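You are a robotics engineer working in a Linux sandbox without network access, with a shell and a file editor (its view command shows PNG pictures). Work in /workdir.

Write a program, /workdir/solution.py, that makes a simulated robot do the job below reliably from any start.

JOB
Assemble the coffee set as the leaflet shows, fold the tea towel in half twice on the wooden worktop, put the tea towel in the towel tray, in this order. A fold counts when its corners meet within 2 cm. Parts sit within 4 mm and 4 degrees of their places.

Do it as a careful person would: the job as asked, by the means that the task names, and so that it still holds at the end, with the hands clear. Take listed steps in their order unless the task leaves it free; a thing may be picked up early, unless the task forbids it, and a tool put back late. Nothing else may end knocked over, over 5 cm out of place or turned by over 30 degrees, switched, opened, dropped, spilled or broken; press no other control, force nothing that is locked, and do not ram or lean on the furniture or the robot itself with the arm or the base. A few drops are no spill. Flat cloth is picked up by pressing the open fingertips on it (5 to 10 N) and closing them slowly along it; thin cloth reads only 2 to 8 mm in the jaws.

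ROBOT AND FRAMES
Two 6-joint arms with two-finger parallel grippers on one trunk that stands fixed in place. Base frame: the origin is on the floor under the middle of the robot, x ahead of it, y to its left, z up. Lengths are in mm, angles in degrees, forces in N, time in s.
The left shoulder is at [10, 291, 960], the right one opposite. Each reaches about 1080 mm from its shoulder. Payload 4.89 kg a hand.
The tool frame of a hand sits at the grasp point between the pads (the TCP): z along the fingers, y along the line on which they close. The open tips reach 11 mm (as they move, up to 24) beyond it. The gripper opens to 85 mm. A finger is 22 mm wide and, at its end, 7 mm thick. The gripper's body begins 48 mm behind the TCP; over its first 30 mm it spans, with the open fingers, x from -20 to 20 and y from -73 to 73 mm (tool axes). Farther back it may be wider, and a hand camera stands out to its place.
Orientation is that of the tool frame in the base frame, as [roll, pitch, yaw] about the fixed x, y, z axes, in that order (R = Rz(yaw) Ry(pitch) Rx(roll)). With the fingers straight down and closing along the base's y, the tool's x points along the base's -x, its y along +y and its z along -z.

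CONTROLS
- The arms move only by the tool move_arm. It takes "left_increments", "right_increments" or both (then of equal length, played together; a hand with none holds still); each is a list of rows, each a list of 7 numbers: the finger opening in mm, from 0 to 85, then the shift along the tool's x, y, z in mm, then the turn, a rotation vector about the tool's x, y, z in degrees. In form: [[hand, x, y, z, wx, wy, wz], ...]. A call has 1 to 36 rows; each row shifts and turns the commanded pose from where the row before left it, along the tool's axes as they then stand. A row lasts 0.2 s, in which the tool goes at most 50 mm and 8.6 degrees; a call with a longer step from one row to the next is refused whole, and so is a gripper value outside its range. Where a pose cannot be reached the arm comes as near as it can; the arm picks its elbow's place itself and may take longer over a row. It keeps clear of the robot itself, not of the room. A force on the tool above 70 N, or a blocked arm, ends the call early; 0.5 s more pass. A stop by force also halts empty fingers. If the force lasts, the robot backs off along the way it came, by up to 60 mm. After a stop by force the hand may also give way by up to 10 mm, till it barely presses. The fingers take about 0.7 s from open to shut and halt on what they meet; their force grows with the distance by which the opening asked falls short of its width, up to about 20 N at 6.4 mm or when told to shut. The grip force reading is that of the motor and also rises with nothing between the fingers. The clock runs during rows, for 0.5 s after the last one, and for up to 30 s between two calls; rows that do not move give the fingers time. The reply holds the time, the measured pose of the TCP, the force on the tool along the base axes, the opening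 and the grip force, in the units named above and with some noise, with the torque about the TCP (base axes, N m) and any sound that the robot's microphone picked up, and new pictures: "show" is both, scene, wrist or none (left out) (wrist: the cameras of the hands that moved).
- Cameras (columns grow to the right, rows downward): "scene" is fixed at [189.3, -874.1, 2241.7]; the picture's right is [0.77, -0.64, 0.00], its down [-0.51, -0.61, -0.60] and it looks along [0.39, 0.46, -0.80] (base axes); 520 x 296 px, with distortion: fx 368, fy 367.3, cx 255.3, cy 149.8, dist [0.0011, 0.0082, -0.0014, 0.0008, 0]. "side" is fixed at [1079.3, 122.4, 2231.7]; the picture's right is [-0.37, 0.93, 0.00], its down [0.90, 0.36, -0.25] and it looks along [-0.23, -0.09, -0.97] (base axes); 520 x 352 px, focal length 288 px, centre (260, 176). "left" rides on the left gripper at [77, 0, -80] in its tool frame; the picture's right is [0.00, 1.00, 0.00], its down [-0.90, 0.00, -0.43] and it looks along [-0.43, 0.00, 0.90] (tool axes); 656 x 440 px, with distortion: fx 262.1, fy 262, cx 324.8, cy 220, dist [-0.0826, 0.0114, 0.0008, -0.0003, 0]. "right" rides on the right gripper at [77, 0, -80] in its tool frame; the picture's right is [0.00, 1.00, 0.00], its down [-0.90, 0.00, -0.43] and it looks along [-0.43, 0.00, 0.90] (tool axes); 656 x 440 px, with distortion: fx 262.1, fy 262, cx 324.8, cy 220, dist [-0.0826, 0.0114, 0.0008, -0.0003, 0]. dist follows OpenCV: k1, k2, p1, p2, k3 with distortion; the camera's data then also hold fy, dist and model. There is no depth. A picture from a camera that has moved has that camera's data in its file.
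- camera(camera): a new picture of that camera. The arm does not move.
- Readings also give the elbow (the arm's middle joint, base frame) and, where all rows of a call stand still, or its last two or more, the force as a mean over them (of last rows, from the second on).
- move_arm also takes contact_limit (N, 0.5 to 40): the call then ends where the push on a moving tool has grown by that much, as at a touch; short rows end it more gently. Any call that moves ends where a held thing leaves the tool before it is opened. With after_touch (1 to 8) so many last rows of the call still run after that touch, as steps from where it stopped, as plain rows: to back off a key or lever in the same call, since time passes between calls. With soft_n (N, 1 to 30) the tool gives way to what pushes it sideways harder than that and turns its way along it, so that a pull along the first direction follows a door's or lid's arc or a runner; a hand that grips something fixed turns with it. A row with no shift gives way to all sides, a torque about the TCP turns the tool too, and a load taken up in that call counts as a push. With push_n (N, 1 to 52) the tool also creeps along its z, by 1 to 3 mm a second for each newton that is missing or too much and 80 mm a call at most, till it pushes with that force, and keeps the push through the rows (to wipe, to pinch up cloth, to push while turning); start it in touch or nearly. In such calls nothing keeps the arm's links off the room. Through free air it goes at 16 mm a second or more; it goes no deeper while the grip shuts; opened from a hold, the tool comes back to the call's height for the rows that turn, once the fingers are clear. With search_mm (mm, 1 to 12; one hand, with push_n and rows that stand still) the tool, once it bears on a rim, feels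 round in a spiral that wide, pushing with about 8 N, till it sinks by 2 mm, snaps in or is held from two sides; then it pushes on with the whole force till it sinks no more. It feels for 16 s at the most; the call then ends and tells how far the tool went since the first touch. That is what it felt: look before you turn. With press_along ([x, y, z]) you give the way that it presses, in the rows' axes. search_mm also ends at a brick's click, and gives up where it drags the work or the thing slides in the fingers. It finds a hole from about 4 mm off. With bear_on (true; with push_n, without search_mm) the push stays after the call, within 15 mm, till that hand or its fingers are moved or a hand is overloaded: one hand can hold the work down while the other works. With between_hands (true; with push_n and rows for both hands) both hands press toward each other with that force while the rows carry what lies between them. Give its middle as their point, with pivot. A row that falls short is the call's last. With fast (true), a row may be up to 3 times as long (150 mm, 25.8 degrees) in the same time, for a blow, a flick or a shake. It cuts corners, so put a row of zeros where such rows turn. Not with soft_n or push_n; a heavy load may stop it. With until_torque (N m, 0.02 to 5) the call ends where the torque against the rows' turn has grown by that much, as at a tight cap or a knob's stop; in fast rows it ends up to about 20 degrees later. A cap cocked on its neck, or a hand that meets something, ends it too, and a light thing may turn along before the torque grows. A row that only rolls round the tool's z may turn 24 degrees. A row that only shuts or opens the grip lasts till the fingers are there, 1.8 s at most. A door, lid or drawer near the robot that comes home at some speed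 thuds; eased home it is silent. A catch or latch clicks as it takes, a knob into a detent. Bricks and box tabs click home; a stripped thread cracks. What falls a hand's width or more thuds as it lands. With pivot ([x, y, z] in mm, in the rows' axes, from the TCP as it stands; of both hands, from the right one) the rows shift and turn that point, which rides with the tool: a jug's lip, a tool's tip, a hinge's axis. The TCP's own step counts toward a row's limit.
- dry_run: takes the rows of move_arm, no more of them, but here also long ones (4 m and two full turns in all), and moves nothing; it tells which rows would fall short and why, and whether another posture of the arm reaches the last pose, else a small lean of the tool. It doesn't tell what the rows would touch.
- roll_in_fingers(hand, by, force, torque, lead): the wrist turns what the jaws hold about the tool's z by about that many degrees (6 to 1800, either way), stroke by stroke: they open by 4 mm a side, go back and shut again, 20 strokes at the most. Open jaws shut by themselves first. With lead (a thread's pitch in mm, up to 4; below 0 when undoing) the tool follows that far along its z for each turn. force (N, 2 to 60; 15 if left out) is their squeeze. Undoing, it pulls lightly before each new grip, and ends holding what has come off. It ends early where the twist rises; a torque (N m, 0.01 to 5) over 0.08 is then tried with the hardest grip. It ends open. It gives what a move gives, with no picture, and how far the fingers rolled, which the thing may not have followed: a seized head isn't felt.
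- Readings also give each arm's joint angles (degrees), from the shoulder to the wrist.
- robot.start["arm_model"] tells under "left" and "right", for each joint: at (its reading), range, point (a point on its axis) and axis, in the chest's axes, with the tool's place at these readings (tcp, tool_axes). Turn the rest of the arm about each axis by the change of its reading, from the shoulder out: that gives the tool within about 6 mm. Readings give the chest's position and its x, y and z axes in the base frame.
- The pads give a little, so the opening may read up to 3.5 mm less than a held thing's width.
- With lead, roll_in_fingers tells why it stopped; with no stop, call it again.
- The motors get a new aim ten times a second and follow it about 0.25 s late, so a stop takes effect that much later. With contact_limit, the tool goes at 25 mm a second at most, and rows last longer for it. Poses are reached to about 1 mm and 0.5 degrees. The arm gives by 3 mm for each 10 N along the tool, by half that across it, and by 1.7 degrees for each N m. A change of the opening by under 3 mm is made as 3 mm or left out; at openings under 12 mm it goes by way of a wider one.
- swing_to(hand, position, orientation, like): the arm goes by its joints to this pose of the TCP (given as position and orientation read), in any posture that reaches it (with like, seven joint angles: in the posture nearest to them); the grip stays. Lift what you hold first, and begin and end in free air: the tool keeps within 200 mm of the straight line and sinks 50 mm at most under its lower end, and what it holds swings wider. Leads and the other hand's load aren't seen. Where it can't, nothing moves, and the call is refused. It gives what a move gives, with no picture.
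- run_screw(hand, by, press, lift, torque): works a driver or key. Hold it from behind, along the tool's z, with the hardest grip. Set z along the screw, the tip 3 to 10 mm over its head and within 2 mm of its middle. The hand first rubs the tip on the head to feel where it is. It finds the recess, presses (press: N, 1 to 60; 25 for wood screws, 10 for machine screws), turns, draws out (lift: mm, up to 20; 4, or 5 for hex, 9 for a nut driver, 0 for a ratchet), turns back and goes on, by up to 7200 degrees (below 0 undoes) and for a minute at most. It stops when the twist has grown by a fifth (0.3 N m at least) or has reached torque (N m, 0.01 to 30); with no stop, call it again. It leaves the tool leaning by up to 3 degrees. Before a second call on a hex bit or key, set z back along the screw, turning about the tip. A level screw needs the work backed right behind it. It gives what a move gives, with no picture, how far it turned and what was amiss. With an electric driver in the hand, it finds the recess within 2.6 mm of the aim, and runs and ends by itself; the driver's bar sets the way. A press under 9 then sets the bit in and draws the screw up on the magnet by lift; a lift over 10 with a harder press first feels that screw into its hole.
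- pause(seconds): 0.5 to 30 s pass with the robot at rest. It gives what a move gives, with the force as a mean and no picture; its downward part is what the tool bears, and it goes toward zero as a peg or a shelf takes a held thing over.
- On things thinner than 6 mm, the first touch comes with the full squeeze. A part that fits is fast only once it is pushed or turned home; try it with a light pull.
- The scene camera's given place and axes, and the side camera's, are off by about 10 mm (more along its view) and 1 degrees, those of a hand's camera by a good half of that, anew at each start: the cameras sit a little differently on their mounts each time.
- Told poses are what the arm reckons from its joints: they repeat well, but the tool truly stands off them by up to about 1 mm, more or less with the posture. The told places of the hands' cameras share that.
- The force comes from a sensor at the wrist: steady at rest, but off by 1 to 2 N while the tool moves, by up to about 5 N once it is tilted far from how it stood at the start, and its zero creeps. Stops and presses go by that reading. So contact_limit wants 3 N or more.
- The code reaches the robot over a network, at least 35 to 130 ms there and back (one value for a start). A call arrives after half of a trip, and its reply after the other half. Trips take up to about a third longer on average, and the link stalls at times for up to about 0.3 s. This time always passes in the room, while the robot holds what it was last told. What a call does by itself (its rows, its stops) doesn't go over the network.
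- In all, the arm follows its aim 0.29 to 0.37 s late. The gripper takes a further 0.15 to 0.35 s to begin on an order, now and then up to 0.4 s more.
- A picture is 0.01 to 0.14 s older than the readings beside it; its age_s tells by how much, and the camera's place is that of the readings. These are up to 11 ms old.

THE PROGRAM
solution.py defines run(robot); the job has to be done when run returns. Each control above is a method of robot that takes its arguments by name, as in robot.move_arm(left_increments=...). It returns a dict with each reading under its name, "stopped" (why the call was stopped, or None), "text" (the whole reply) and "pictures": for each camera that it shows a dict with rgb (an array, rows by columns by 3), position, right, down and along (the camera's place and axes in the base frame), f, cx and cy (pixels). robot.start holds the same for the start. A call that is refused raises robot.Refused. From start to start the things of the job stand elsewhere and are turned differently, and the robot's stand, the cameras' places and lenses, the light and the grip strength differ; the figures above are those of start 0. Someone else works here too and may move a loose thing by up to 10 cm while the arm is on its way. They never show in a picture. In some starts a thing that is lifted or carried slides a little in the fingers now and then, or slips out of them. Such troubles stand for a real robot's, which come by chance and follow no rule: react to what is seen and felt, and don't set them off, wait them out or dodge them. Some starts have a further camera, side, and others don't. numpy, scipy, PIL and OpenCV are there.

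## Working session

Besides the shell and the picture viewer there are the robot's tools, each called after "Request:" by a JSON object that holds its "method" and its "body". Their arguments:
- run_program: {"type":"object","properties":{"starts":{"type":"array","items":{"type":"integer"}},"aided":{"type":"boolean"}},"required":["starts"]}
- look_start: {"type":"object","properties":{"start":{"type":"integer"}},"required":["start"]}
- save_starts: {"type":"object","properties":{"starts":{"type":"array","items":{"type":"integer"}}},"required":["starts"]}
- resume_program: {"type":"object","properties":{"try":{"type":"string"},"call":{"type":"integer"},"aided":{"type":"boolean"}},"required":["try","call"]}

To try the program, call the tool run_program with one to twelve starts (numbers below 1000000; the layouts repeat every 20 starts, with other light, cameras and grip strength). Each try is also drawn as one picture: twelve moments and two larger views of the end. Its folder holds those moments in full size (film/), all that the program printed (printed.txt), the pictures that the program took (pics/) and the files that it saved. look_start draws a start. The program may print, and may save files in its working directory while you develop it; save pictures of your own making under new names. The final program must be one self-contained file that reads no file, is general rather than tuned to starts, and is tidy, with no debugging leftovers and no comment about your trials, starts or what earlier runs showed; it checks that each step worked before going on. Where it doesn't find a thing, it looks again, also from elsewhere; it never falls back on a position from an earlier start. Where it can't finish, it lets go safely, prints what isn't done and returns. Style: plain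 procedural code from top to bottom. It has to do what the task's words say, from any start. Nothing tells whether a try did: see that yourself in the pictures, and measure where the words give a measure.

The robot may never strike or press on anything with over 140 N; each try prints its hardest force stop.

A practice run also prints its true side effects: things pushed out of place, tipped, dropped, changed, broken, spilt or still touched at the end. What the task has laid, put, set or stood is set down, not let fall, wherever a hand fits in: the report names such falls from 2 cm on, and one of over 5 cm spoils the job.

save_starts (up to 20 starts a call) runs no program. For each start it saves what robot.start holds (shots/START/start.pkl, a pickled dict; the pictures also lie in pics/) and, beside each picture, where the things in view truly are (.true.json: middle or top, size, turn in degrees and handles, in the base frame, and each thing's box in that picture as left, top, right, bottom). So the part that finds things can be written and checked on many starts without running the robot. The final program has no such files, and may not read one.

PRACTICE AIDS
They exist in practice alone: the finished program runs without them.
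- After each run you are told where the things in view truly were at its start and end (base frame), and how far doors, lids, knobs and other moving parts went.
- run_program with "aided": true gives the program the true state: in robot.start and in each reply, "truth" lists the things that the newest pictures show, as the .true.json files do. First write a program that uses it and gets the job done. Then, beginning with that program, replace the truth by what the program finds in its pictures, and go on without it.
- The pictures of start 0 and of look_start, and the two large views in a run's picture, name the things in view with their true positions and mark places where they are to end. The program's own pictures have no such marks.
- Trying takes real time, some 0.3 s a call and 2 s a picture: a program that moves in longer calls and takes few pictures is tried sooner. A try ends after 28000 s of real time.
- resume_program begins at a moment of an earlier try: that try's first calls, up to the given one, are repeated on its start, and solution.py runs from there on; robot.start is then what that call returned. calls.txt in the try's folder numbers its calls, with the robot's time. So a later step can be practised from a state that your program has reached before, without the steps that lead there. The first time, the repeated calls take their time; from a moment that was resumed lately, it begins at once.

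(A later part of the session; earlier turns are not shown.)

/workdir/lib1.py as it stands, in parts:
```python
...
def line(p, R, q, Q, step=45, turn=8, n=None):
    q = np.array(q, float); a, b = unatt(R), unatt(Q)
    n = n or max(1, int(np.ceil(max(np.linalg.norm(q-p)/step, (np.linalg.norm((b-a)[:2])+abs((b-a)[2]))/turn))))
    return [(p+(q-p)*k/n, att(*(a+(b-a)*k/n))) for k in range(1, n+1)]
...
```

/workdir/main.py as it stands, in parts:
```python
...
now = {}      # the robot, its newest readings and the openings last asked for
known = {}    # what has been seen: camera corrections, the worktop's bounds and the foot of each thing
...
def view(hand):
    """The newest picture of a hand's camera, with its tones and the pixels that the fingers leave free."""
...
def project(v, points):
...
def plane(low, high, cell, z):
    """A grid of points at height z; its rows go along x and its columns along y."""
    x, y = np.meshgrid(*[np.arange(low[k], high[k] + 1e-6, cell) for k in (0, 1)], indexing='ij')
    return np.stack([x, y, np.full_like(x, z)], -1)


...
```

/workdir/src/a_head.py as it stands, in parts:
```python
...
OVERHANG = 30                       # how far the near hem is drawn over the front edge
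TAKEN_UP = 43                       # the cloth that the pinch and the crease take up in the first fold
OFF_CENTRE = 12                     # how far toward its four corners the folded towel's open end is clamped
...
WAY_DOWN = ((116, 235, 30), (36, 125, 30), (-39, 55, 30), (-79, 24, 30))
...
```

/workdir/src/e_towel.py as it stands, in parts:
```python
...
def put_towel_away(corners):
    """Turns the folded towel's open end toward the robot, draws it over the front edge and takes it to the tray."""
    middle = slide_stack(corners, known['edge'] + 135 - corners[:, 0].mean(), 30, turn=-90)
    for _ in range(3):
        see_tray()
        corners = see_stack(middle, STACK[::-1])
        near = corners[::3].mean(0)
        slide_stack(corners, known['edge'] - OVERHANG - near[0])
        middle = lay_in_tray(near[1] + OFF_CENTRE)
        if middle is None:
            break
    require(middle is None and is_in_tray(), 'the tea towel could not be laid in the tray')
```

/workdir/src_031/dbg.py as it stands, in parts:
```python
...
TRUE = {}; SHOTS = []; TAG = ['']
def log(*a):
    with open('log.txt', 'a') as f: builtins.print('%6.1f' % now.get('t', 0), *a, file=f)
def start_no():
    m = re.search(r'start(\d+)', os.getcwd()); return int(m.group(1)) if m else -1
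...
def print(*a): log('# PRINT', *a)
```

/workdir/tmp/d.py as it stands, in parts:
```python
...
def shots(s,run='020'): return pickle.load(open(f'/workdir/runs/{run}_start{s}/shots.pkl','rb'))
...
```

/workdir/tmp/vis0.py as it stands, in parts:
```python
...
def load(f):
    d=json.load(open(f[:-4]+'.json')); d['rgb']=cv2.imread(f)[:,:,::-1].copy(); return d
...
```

View /workdir/tmp/m.png

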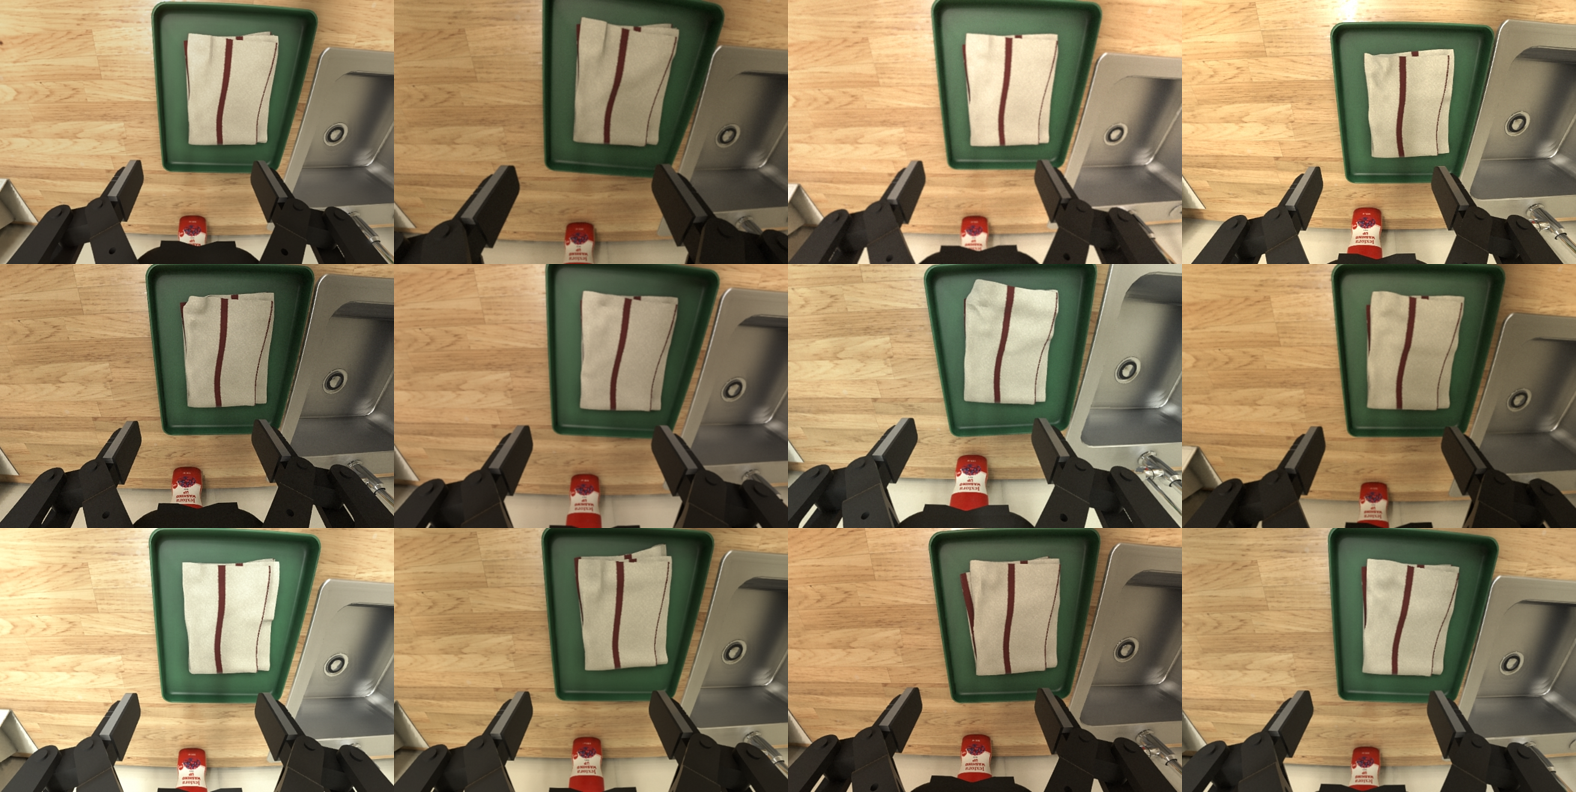

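```bash
cd /workdir; cat > tmp/tab5.py <<'EOF'
import re,glob,sys,numpy as np
num=lambda s:[int(x) for x in re.findall(r'(?<![c\d])[-+]?\d+',re.sub(r'c\d(-c\d)?','',s))]
R=[]
for run in sys.argv[1:]:
  for f in sorted(glob.glob(f'runs/{run}_start*/log.txt')):
    L=open(f).read(); no=int(re.search(r'start(\d+)',f).group(1))
    st=[num(s) for s in re.findall(r'see_stack -> .*TRUE (.*)',L)]
    th=re.findall(r"take_hems left -> True cpu \S+ \(([\d.]+), 'TRUE (.*)'",L)
    if not th or len(st)<3: continue
    c=num(th[-1][1]); hy=float(re.findall(r"play take_hems left .*?\[\s*\S+\s+(\S+)",L)[-1])
    a,e=st[-2],st[-1]
    R.append((c[0],no,'w',th[-1][0],'c0 x %d z %d  wing %d'%(c[0],c[2],c[1]-hy),'clamp d',[c[k]-a[k] for k in (3,6,9)],'z',[c[k] for k in (5,8,11)],'final d',[e[k]-a[k] for k in (3,6,9)],'dy',[e[k]-a[k] for k in (4,7,10)],'M',a[-1],e[-1]))
for r in sorted(R): print(*r[1:])
EOF
python3 tmp/tab5.py 061; echo; python3 tmp/tab5.py 058; grep -h "hang\|half\|down\|take_hems left\|end\|laid" runs/057_start7[24]*/log.txt | cut -c1-170 | head -40
```

```text
961 w 3.7 c0 x -29 z -9  wing 50 clamp d [-3, -3, -3] z [5, 4, 14] final d [1, 6, 12] dy [1, 0, 2] M 8 19
989 w 3.6 c0 x -28 z -4  wing 55 clamp d [-2, -2, -2] z [7, 8, 9] final d [2, 6, 9] dy [2, 2, 2] M 14 15
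965 w 3.6 c0 x -27 z -6  wing 52 clamp d [-2, -1, -2] z [6, 5, 13] final d [4, 9, 15] dy [4, 0, 2] M 8 20
993 w 3.6 c0 x -27 z -8  wing 45 clamp d [-3, -1, -3] z [2, -6, 9] final d [1, 3, 9] dy [1, 1, 4] M 15 19
972 w 3.6 c0 x -26 z -6  wing 54 clamp d [-1, 0, -1] z [6, 4, 12] final d [3, 7, 12] dy [2, 1, 4] M 9 15
990 w 4.0 c0 x -24 z -20  wing 47 clamp d [-11, -10, -10] z [-1, -3, 8] final d [2, 15, 20] dy [2, 6, 9] M 9 27
979 w 4.0 c0 x -23 z -4  wing 55 clamp d [-2, -1, -1] z [7, 7, 13] final d [1, 6, 10] dy [1, 2, 3] M 8 12
997 w 3.7 c0 x -23 z -5  wing 57 clamp d [-1, -1, -1] z [5, 4, 13] final d [3, 7, 10] dy [2, 2, 3] M 9 15
971 w 3.4 c0 x -21 z -4  wing 56 clamp d [-2, -1, -1] z [9, 6, 14] final d [2, 7, 11] dy [4, 0, 3] M 12 11
968 w 3.3 c0 x -15 z -3  wing 53 clamp d [-1, -1, -2] z [9, 7, 14] final d [2, 12, 16] dy [-1, 3, 6] M 14 13
987 w 3.5 c0 x -15 z -3  wing 53 clamp d [-1, 0, 1] z [7, 5, 13] final d [5, 5, 15] dy [2, 2, 7] M 11 11
983 w 4.1 c0 x -13 z -1  wing 61 clamp d [0, -3, -1] z [7, 0, 9] final d [2, -7, 7] dy [6, 2, 8] M 13 11

782 w 4.0 c0 x -28 z -6  wing 54 clamp d [-2, -2, -2] z [6, 6, 14] final d [1, 7, 15] dy [-1, 3, 10] M 6 22
786 w 3.5 c0 x -27 z -7  wing 47 clamp d [-2, -1, -1] z [7, 4, 14] final d [2, 10, 14] dy [4, 8, 10] M 8 22
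802 w 4.1 c0 x -27 z -12  wing 42 clamp d [-6, -6, -5] z [6, 5, 18] final d [1, 5, 10] dy [7, 5, 10] M 9 22
806 w 3.6 c0 x -27 z -4  wing 47 clamp d [-2, -1, 0] z [7, 1, 18] final d [1, 6, 12] dy [1, 0, 7] M 6 19
820 w 4.4 c0 x -24 z -15  wing 48 clamp d [-7, -7, -5] z [1, -2, 17] final d [2, 13, 16] dy [0, 10, 13] M 6 22
826 w 3.5 c0 x -22 z -2  wing 51 clamp d [0, -1, 1] z [9, 7, 17] final d [3, 8, 18] dy [0, 4, 12] M 9 21
822 w 3.6 c0 x -19 z -1  wing 54 clamp d [0, 0, 0] z [9, 9, 17] final d [2, 8, 13] dy [2, 6, 9] M 11 18
800 w 3.2 c0 x -16 z -4  wing 47 clamp d [-2, 5, -1] z [6, -8, 15] final d [1, 10, 14] dy [2, 6, 13] M 16 19
780 w 3.2 c0 x -10 z 0  wing 55 clamp d [0, -1, -1] z [10, 6, 19] final d [15, 17, 17] dy [3, 3, 9] M 21 19
 164.1 # hang 3.7 TRUE c0(59,57,243) c1(+14,+8,247) c2(+6,+11,252) c3(+22,+13,252) top 258 MAX 26
 175.1 # half 3.7 TRUE c0(252,513,134) c1(+14,+10,137) c2(+7,+14,142) c3(+22,+14,142) top 147 MAX 26
 178.0 # down 3.7 TRUE c0(143,519,21) c1(+8,+6,29) c2(+1,+10,29) c3(+18,+11,39) top 43 MAX 21
 186.9 # end TRUE c0(139,526,5) c1(+6,+3,15) c2(+2,+6,17) c3(+13,+4,21) top 25 MAX 14
 171.6 # hang 3.6 TRUE c0(57,60,242) c1(+14,+8,246) c2(+5,+12,249) c3(+20,+16,252) top 258 MAX 26
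 182.1 # half 3.6 TRUE c0(182,513,135) c1(+16,+8,137) c2(+8,+13,141) c3(+21,+14,143) top 148 MAX 25
 185.0 # down 3.6 TRUE c0(69,516,24) c1(+9,+4,32) c2(+1,+9,30) c3(+17,+12,41) top 45 MAX 21
 194.0 # end TRUE c0(64,520,5) c1(+6,+2,15) c2(+1,+9,15) c3(+12,+8,22) top 24 MAX 14
 172.7 # hang 3.5 TRUE c0(47,17,219) c1(+1,+21,229) c2(-6,+17,225) c3(+2,+39,234) top 259 MAX 39
 183.6 # half 3.5 TRUE c0(230,476,109) c1(+4,+19,119) c2(-3,+17,114) c3(+7,+35,124) top 149 MAX 36
 186.5 # down 3.5 TRUE c0(129,513,20) c1(+7,+6,29) c2(+3,+15,24) c3(+15,+15,36) top 48 MAX 21
 195.5 # end TRUE c0(127,521,5) c1(+5,+3,15) c2(+3,+11,13) c3(+11,+8,19) top 26 MAX 14
 171.5 # hang 3.6 TRUE c0(47,12,206) c1(-3,+31,224) c2(-2,+32,232) c3(+17,+61,241) top 257 MAX 63
 182.2 # half 3.6 TRUE c0(184,459,95) c1(-5,+32,116) c2(-3,+46,130) c3(+19,+66,133) top 147 MAX 69
 185.1 # down 3.6 TRUE c0(80,513,5) c1(+8,+12,18) c2(+5,+14,25) c3(+21,+18,37) top 44 MAX 28
 194.3 # end TRUE c0(79,527,5) c1(+8,+3,16) c2(+5,+1,21) c3(+17,+4,20) top 24 MAX 17
```

```bash
cd /workdir; cat > tmp/rect.py <<'EOF'
import sys,pickle,glob; sys.path.insert(0,'/workdir')
import main as m, numpy as np, cv2
which=int(sys.argv[2]) if len(sys.argv)>2 else -1
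tiles=[]
for f in sorted(glob.glob(f'runs/{sys.argv[1]}_*/shots.pkl')):
    D=pickle.load(open(f,'rb')); m.known.update(D['known'])
    s=[s for s in D['shots'] if s['tag'].startswith('see_stack')][which]
    m.now.update(pictures={s['hand']:s['pic']}); m.now[s['hand']+'_grip_width']=s['w']
    v=m.view(s['hand']); c=np.array(s['truth']['tea towel']['centre'])
    P=m.plane(c[:2]-(135,100),c[:2]+(125,100),0.5,m.TABLE+14)
    rgb=np.ascontiguousarray(cv2.remap(s['pic']['rgb'],m.project(v,P),None,cv2.INTER_CUBIC)[::-1,::-1])
    cv2.putText(rgb,f.split('start')[1].split('/')[0],(150,18),0,0.6,(255,255,0),2); cv2.line(rgb,(5,8),(45,8),(255,255,0),2)
    tiles.append(rgb)
while len(tiles)%4: tiles.append(tiles[0]*0)
cv2.imwrite('tmp/a.png',np.vstack([np.hstack(tiles[i:i+4]) for i in range(0,len(tiles),4)])[...,::-1])
EOF
python3 tmp/rect.py 061 -1
```

```text
(no output)
```

View /workdir/tmp/a.png

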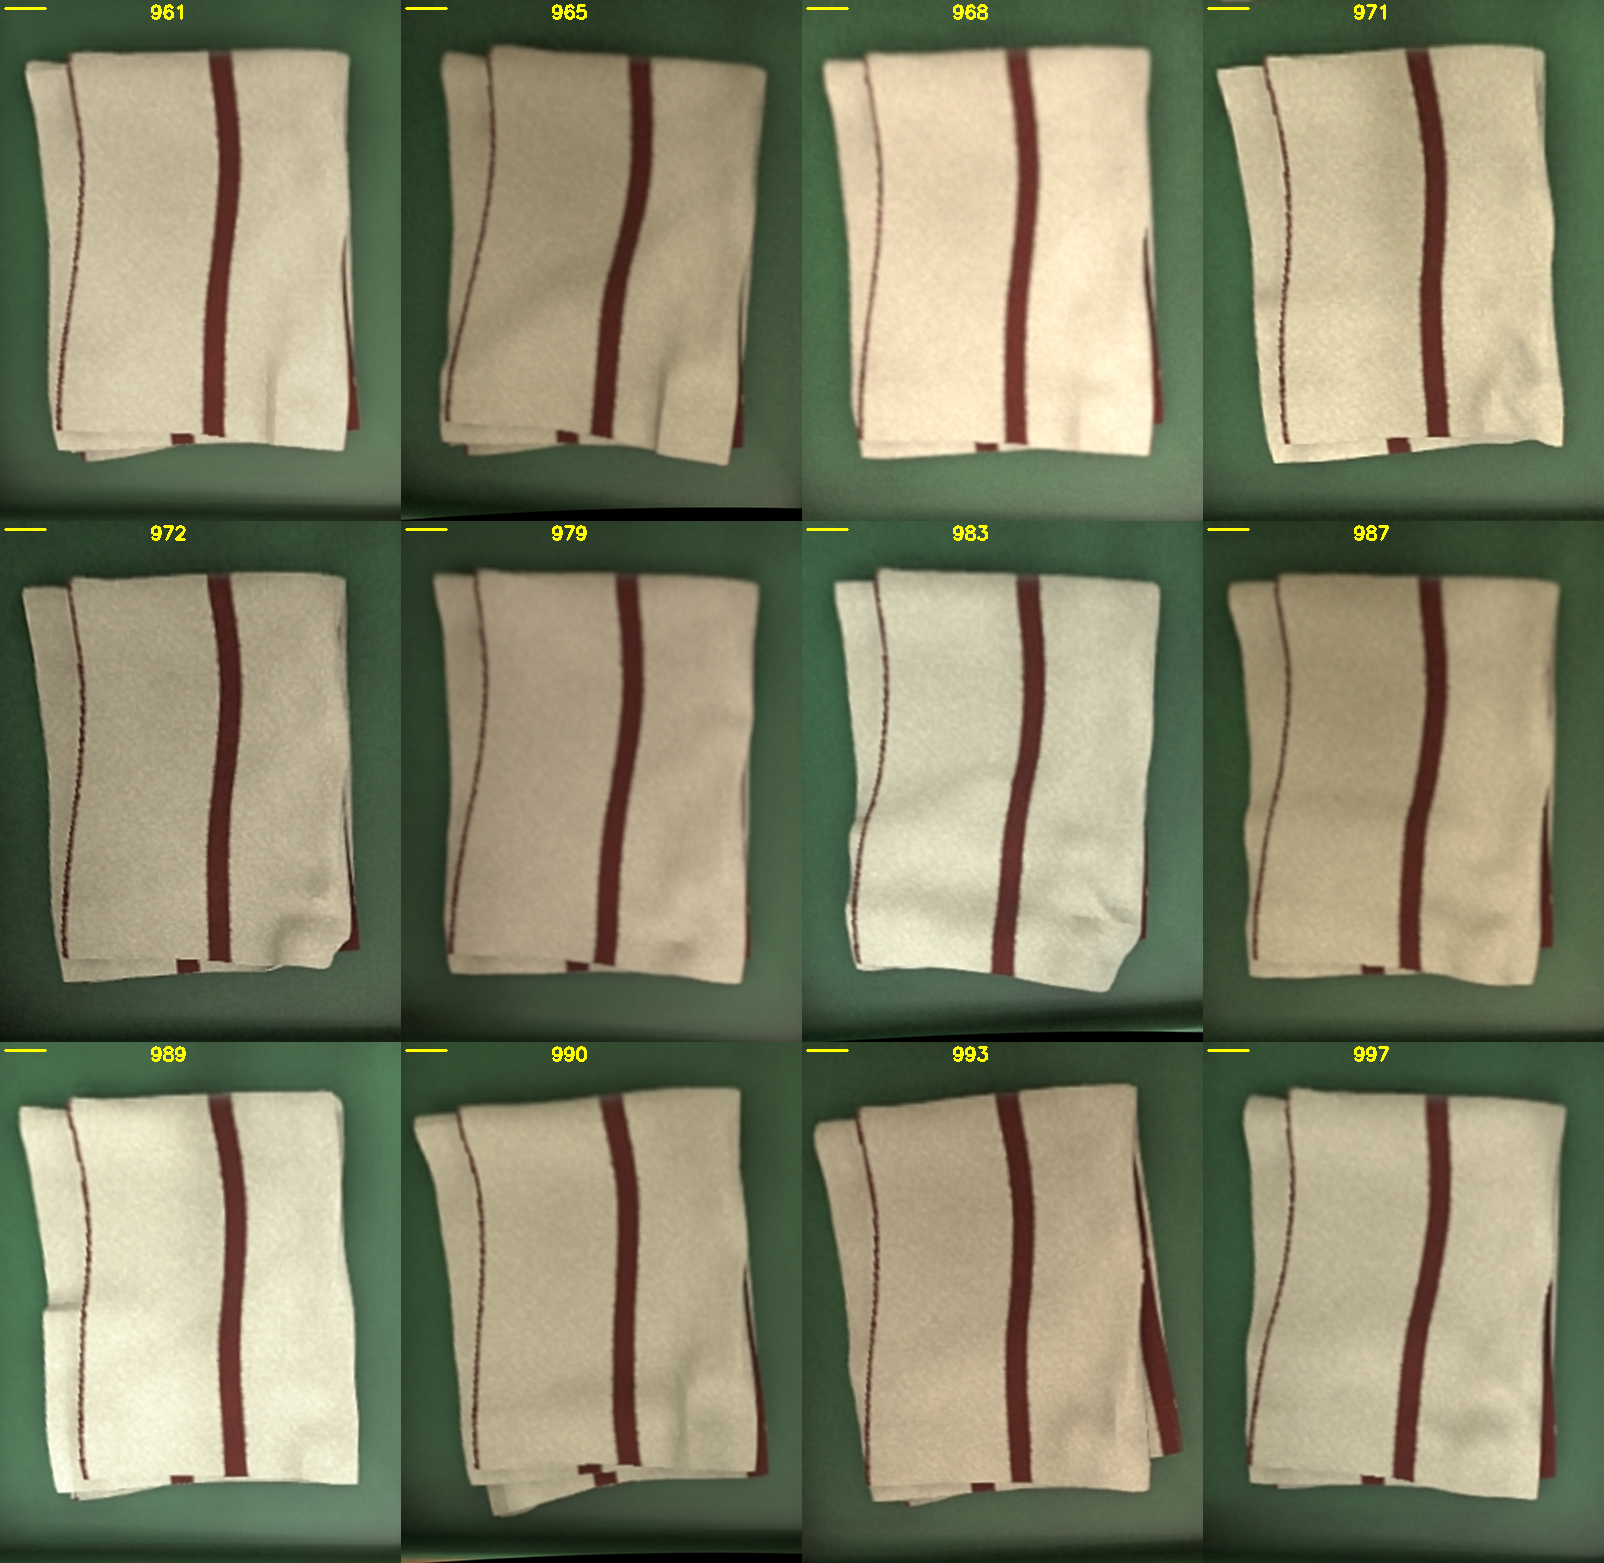

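```bash
cd /workdir; python3 tmp/rect.py 061 -4
```

```text
(no output)
```

View /workdir/tmp/a.png

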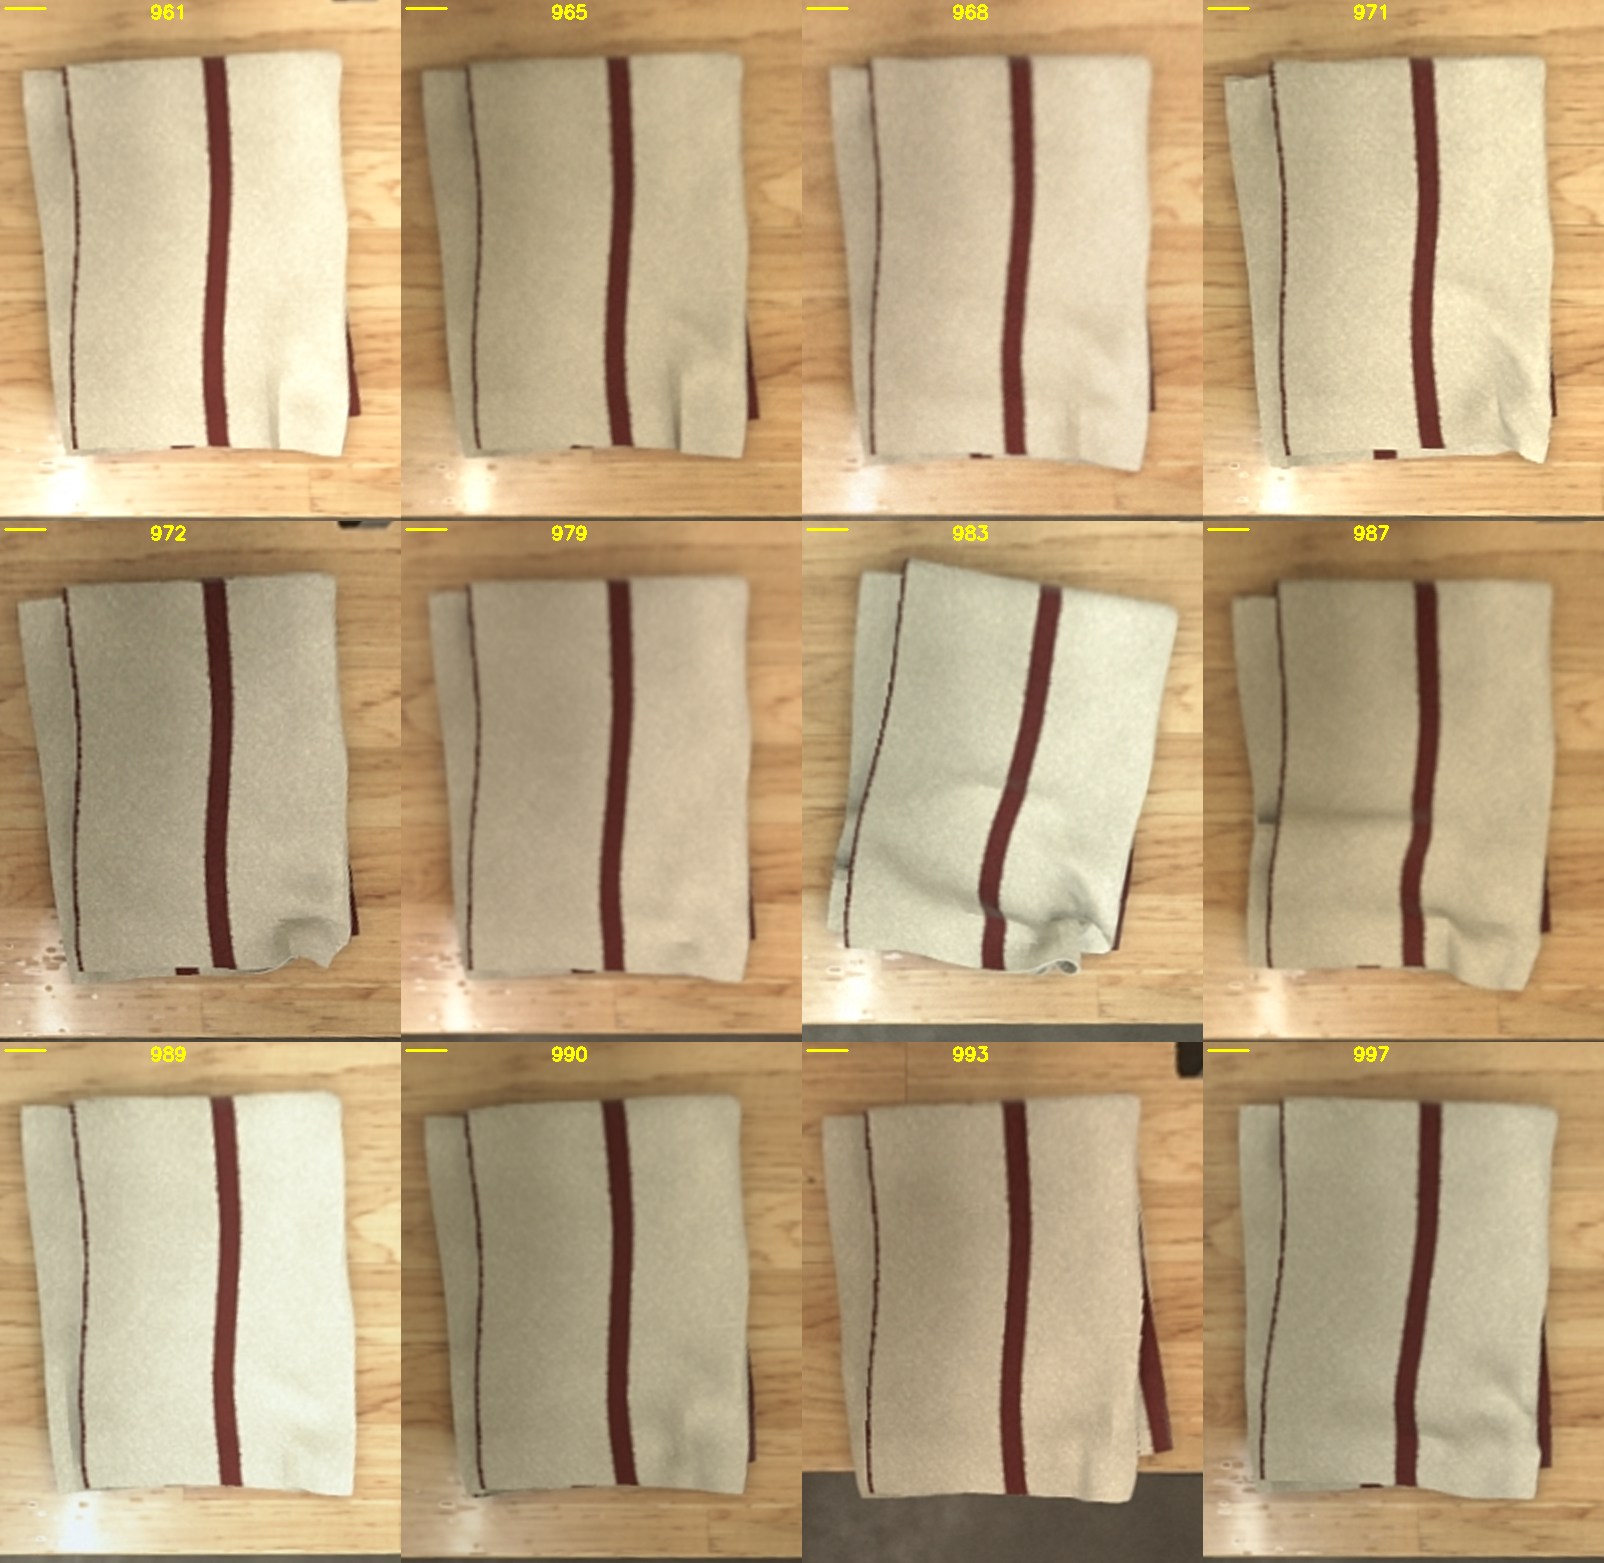

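```bash
cd /workdir; cat > tmp/rect2.py <<'EOF'
import sys,pickle,glob; sys.path.insert(0,'/workdir')
import main as m, numpy as np, cv2
which=int(sys.argv[2])
tiles=[]
for f in sorted(glob.glob(f'runs/{sys.argv[1]}_*/shots.pkl')):
    D=pickle.load(open(f,'rb')); m.known.update(D['known'])
    s=[s for s in D['shots'] if s['tag'].startswith('see_stack')][which]
    m.now.update(pictures={s['hand']:s['pic']}); m.now[s['hand']+'_grip_width']=s['w']
    v=m.view(s['hand']); c=np.array(s['truth']['tea towel']['centre'])
    P=m.plane(c[:2]-(100,135),c[:2]+(100,125),0.5,m.TABLE+10)
    rgb=cv2.remap(s['pic']['rgb'],m.project(v,P),None,cv2.INTER_CUBIC)[::-1,::-1]
    rgb=np.ascontiguousarray(np.rot90(rgb,-1))
    cv2.putText(rgb,f.split('start')[1].split('/')[0],(150,18),0,0.6,(255,255,0),2); cv2.line(rgb,(5,8),(45,8),(255,255,0),2)
    tiles.append(rgb)
while len(tiles)%4: tiles.append(tiles[0]*0)
cv2.imwrite('tmp/a.png',np.vstack([np.hstack(tiles[i:i+4]) for i in range(0,len(tiles),4)])[...,::-1])
EOF
python3 tmp/rect2.py 061 1
```

```text
(no output)
```

View /workdir/tmp/a.png

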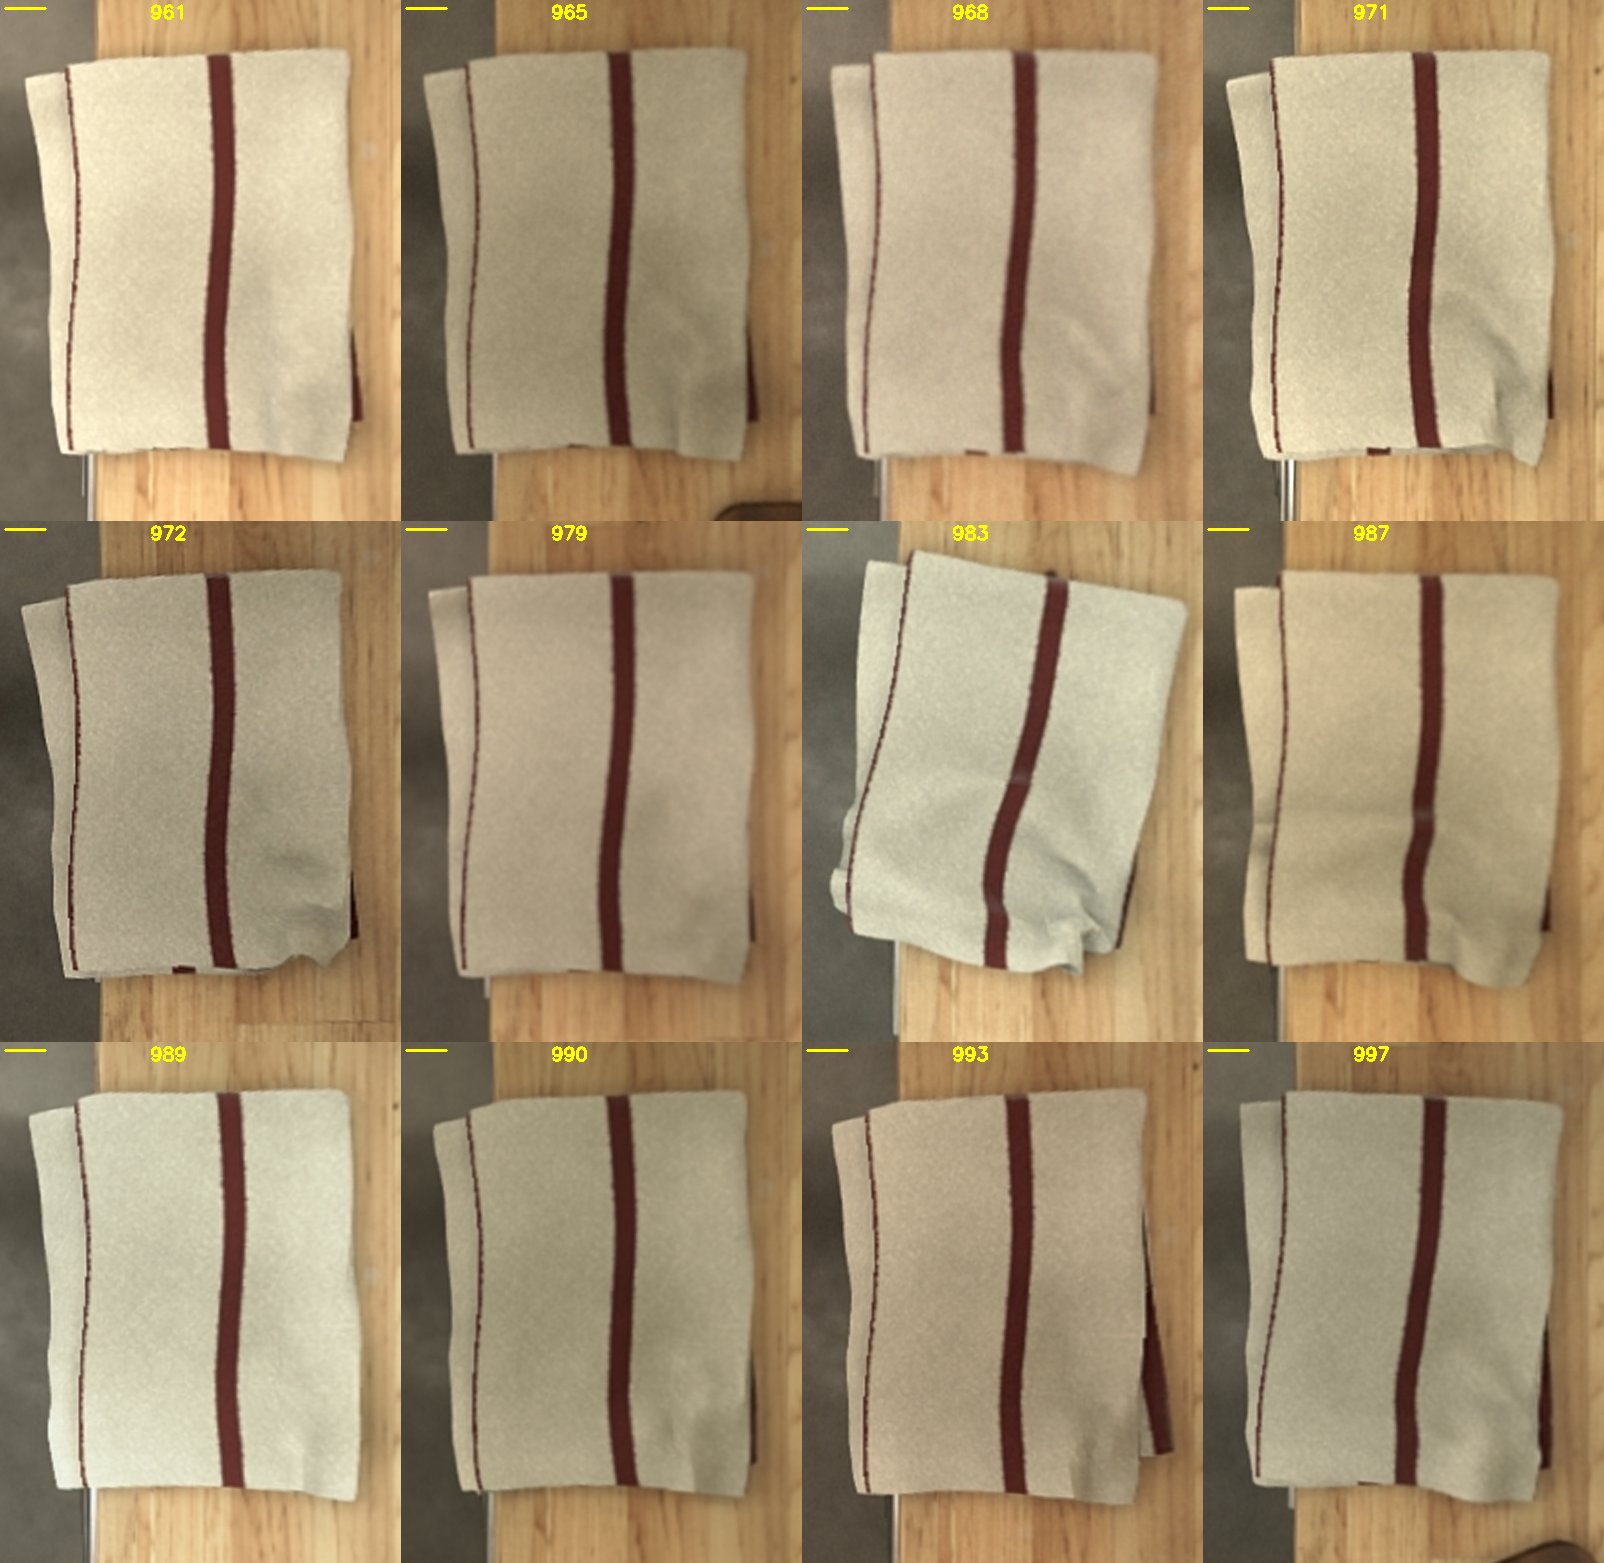

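```bash
cd /workdir; sed -i "s/slide_stack(corners, known\['edge'\] - OVERHANG - near\[0\])/slide_stack(corners, known['edge'] - END_OVERHANG - near[0])/" src/e_towel.py
python3 - <<'EOF'
s=open('/workdir/src/a_head.py').read()
s=s.replace("TAKEN_UP = 43 ","END_OVERHANG = 28                   # the same for the folded towel's open end\nTAKEN_UP = 46 ")
open('/workdir/src/a_head.py','w').write(s)
EOF
cat > tmp/var.py <<'EOF'

def assemble(): pass
V = start_no()//20 % 3
ASIDE = 3
SIDE_OVER = [{'left': -6, 'right': 11}, {'left': -12, 'right': 11}, {'left': -9, 'right': 12}][V]
if V: WAY_DOWN = ((130, 235, 30), (56, 125, 30), (-17, 50, 30), (-45, 20, 30), (-75, 20, 30))
if V == 2: OFF_CENTRE = 22
EOF
./mk.sh src/dbg.py src/dbg2.py tmp/var.py
```

```text
1006 main.py
```

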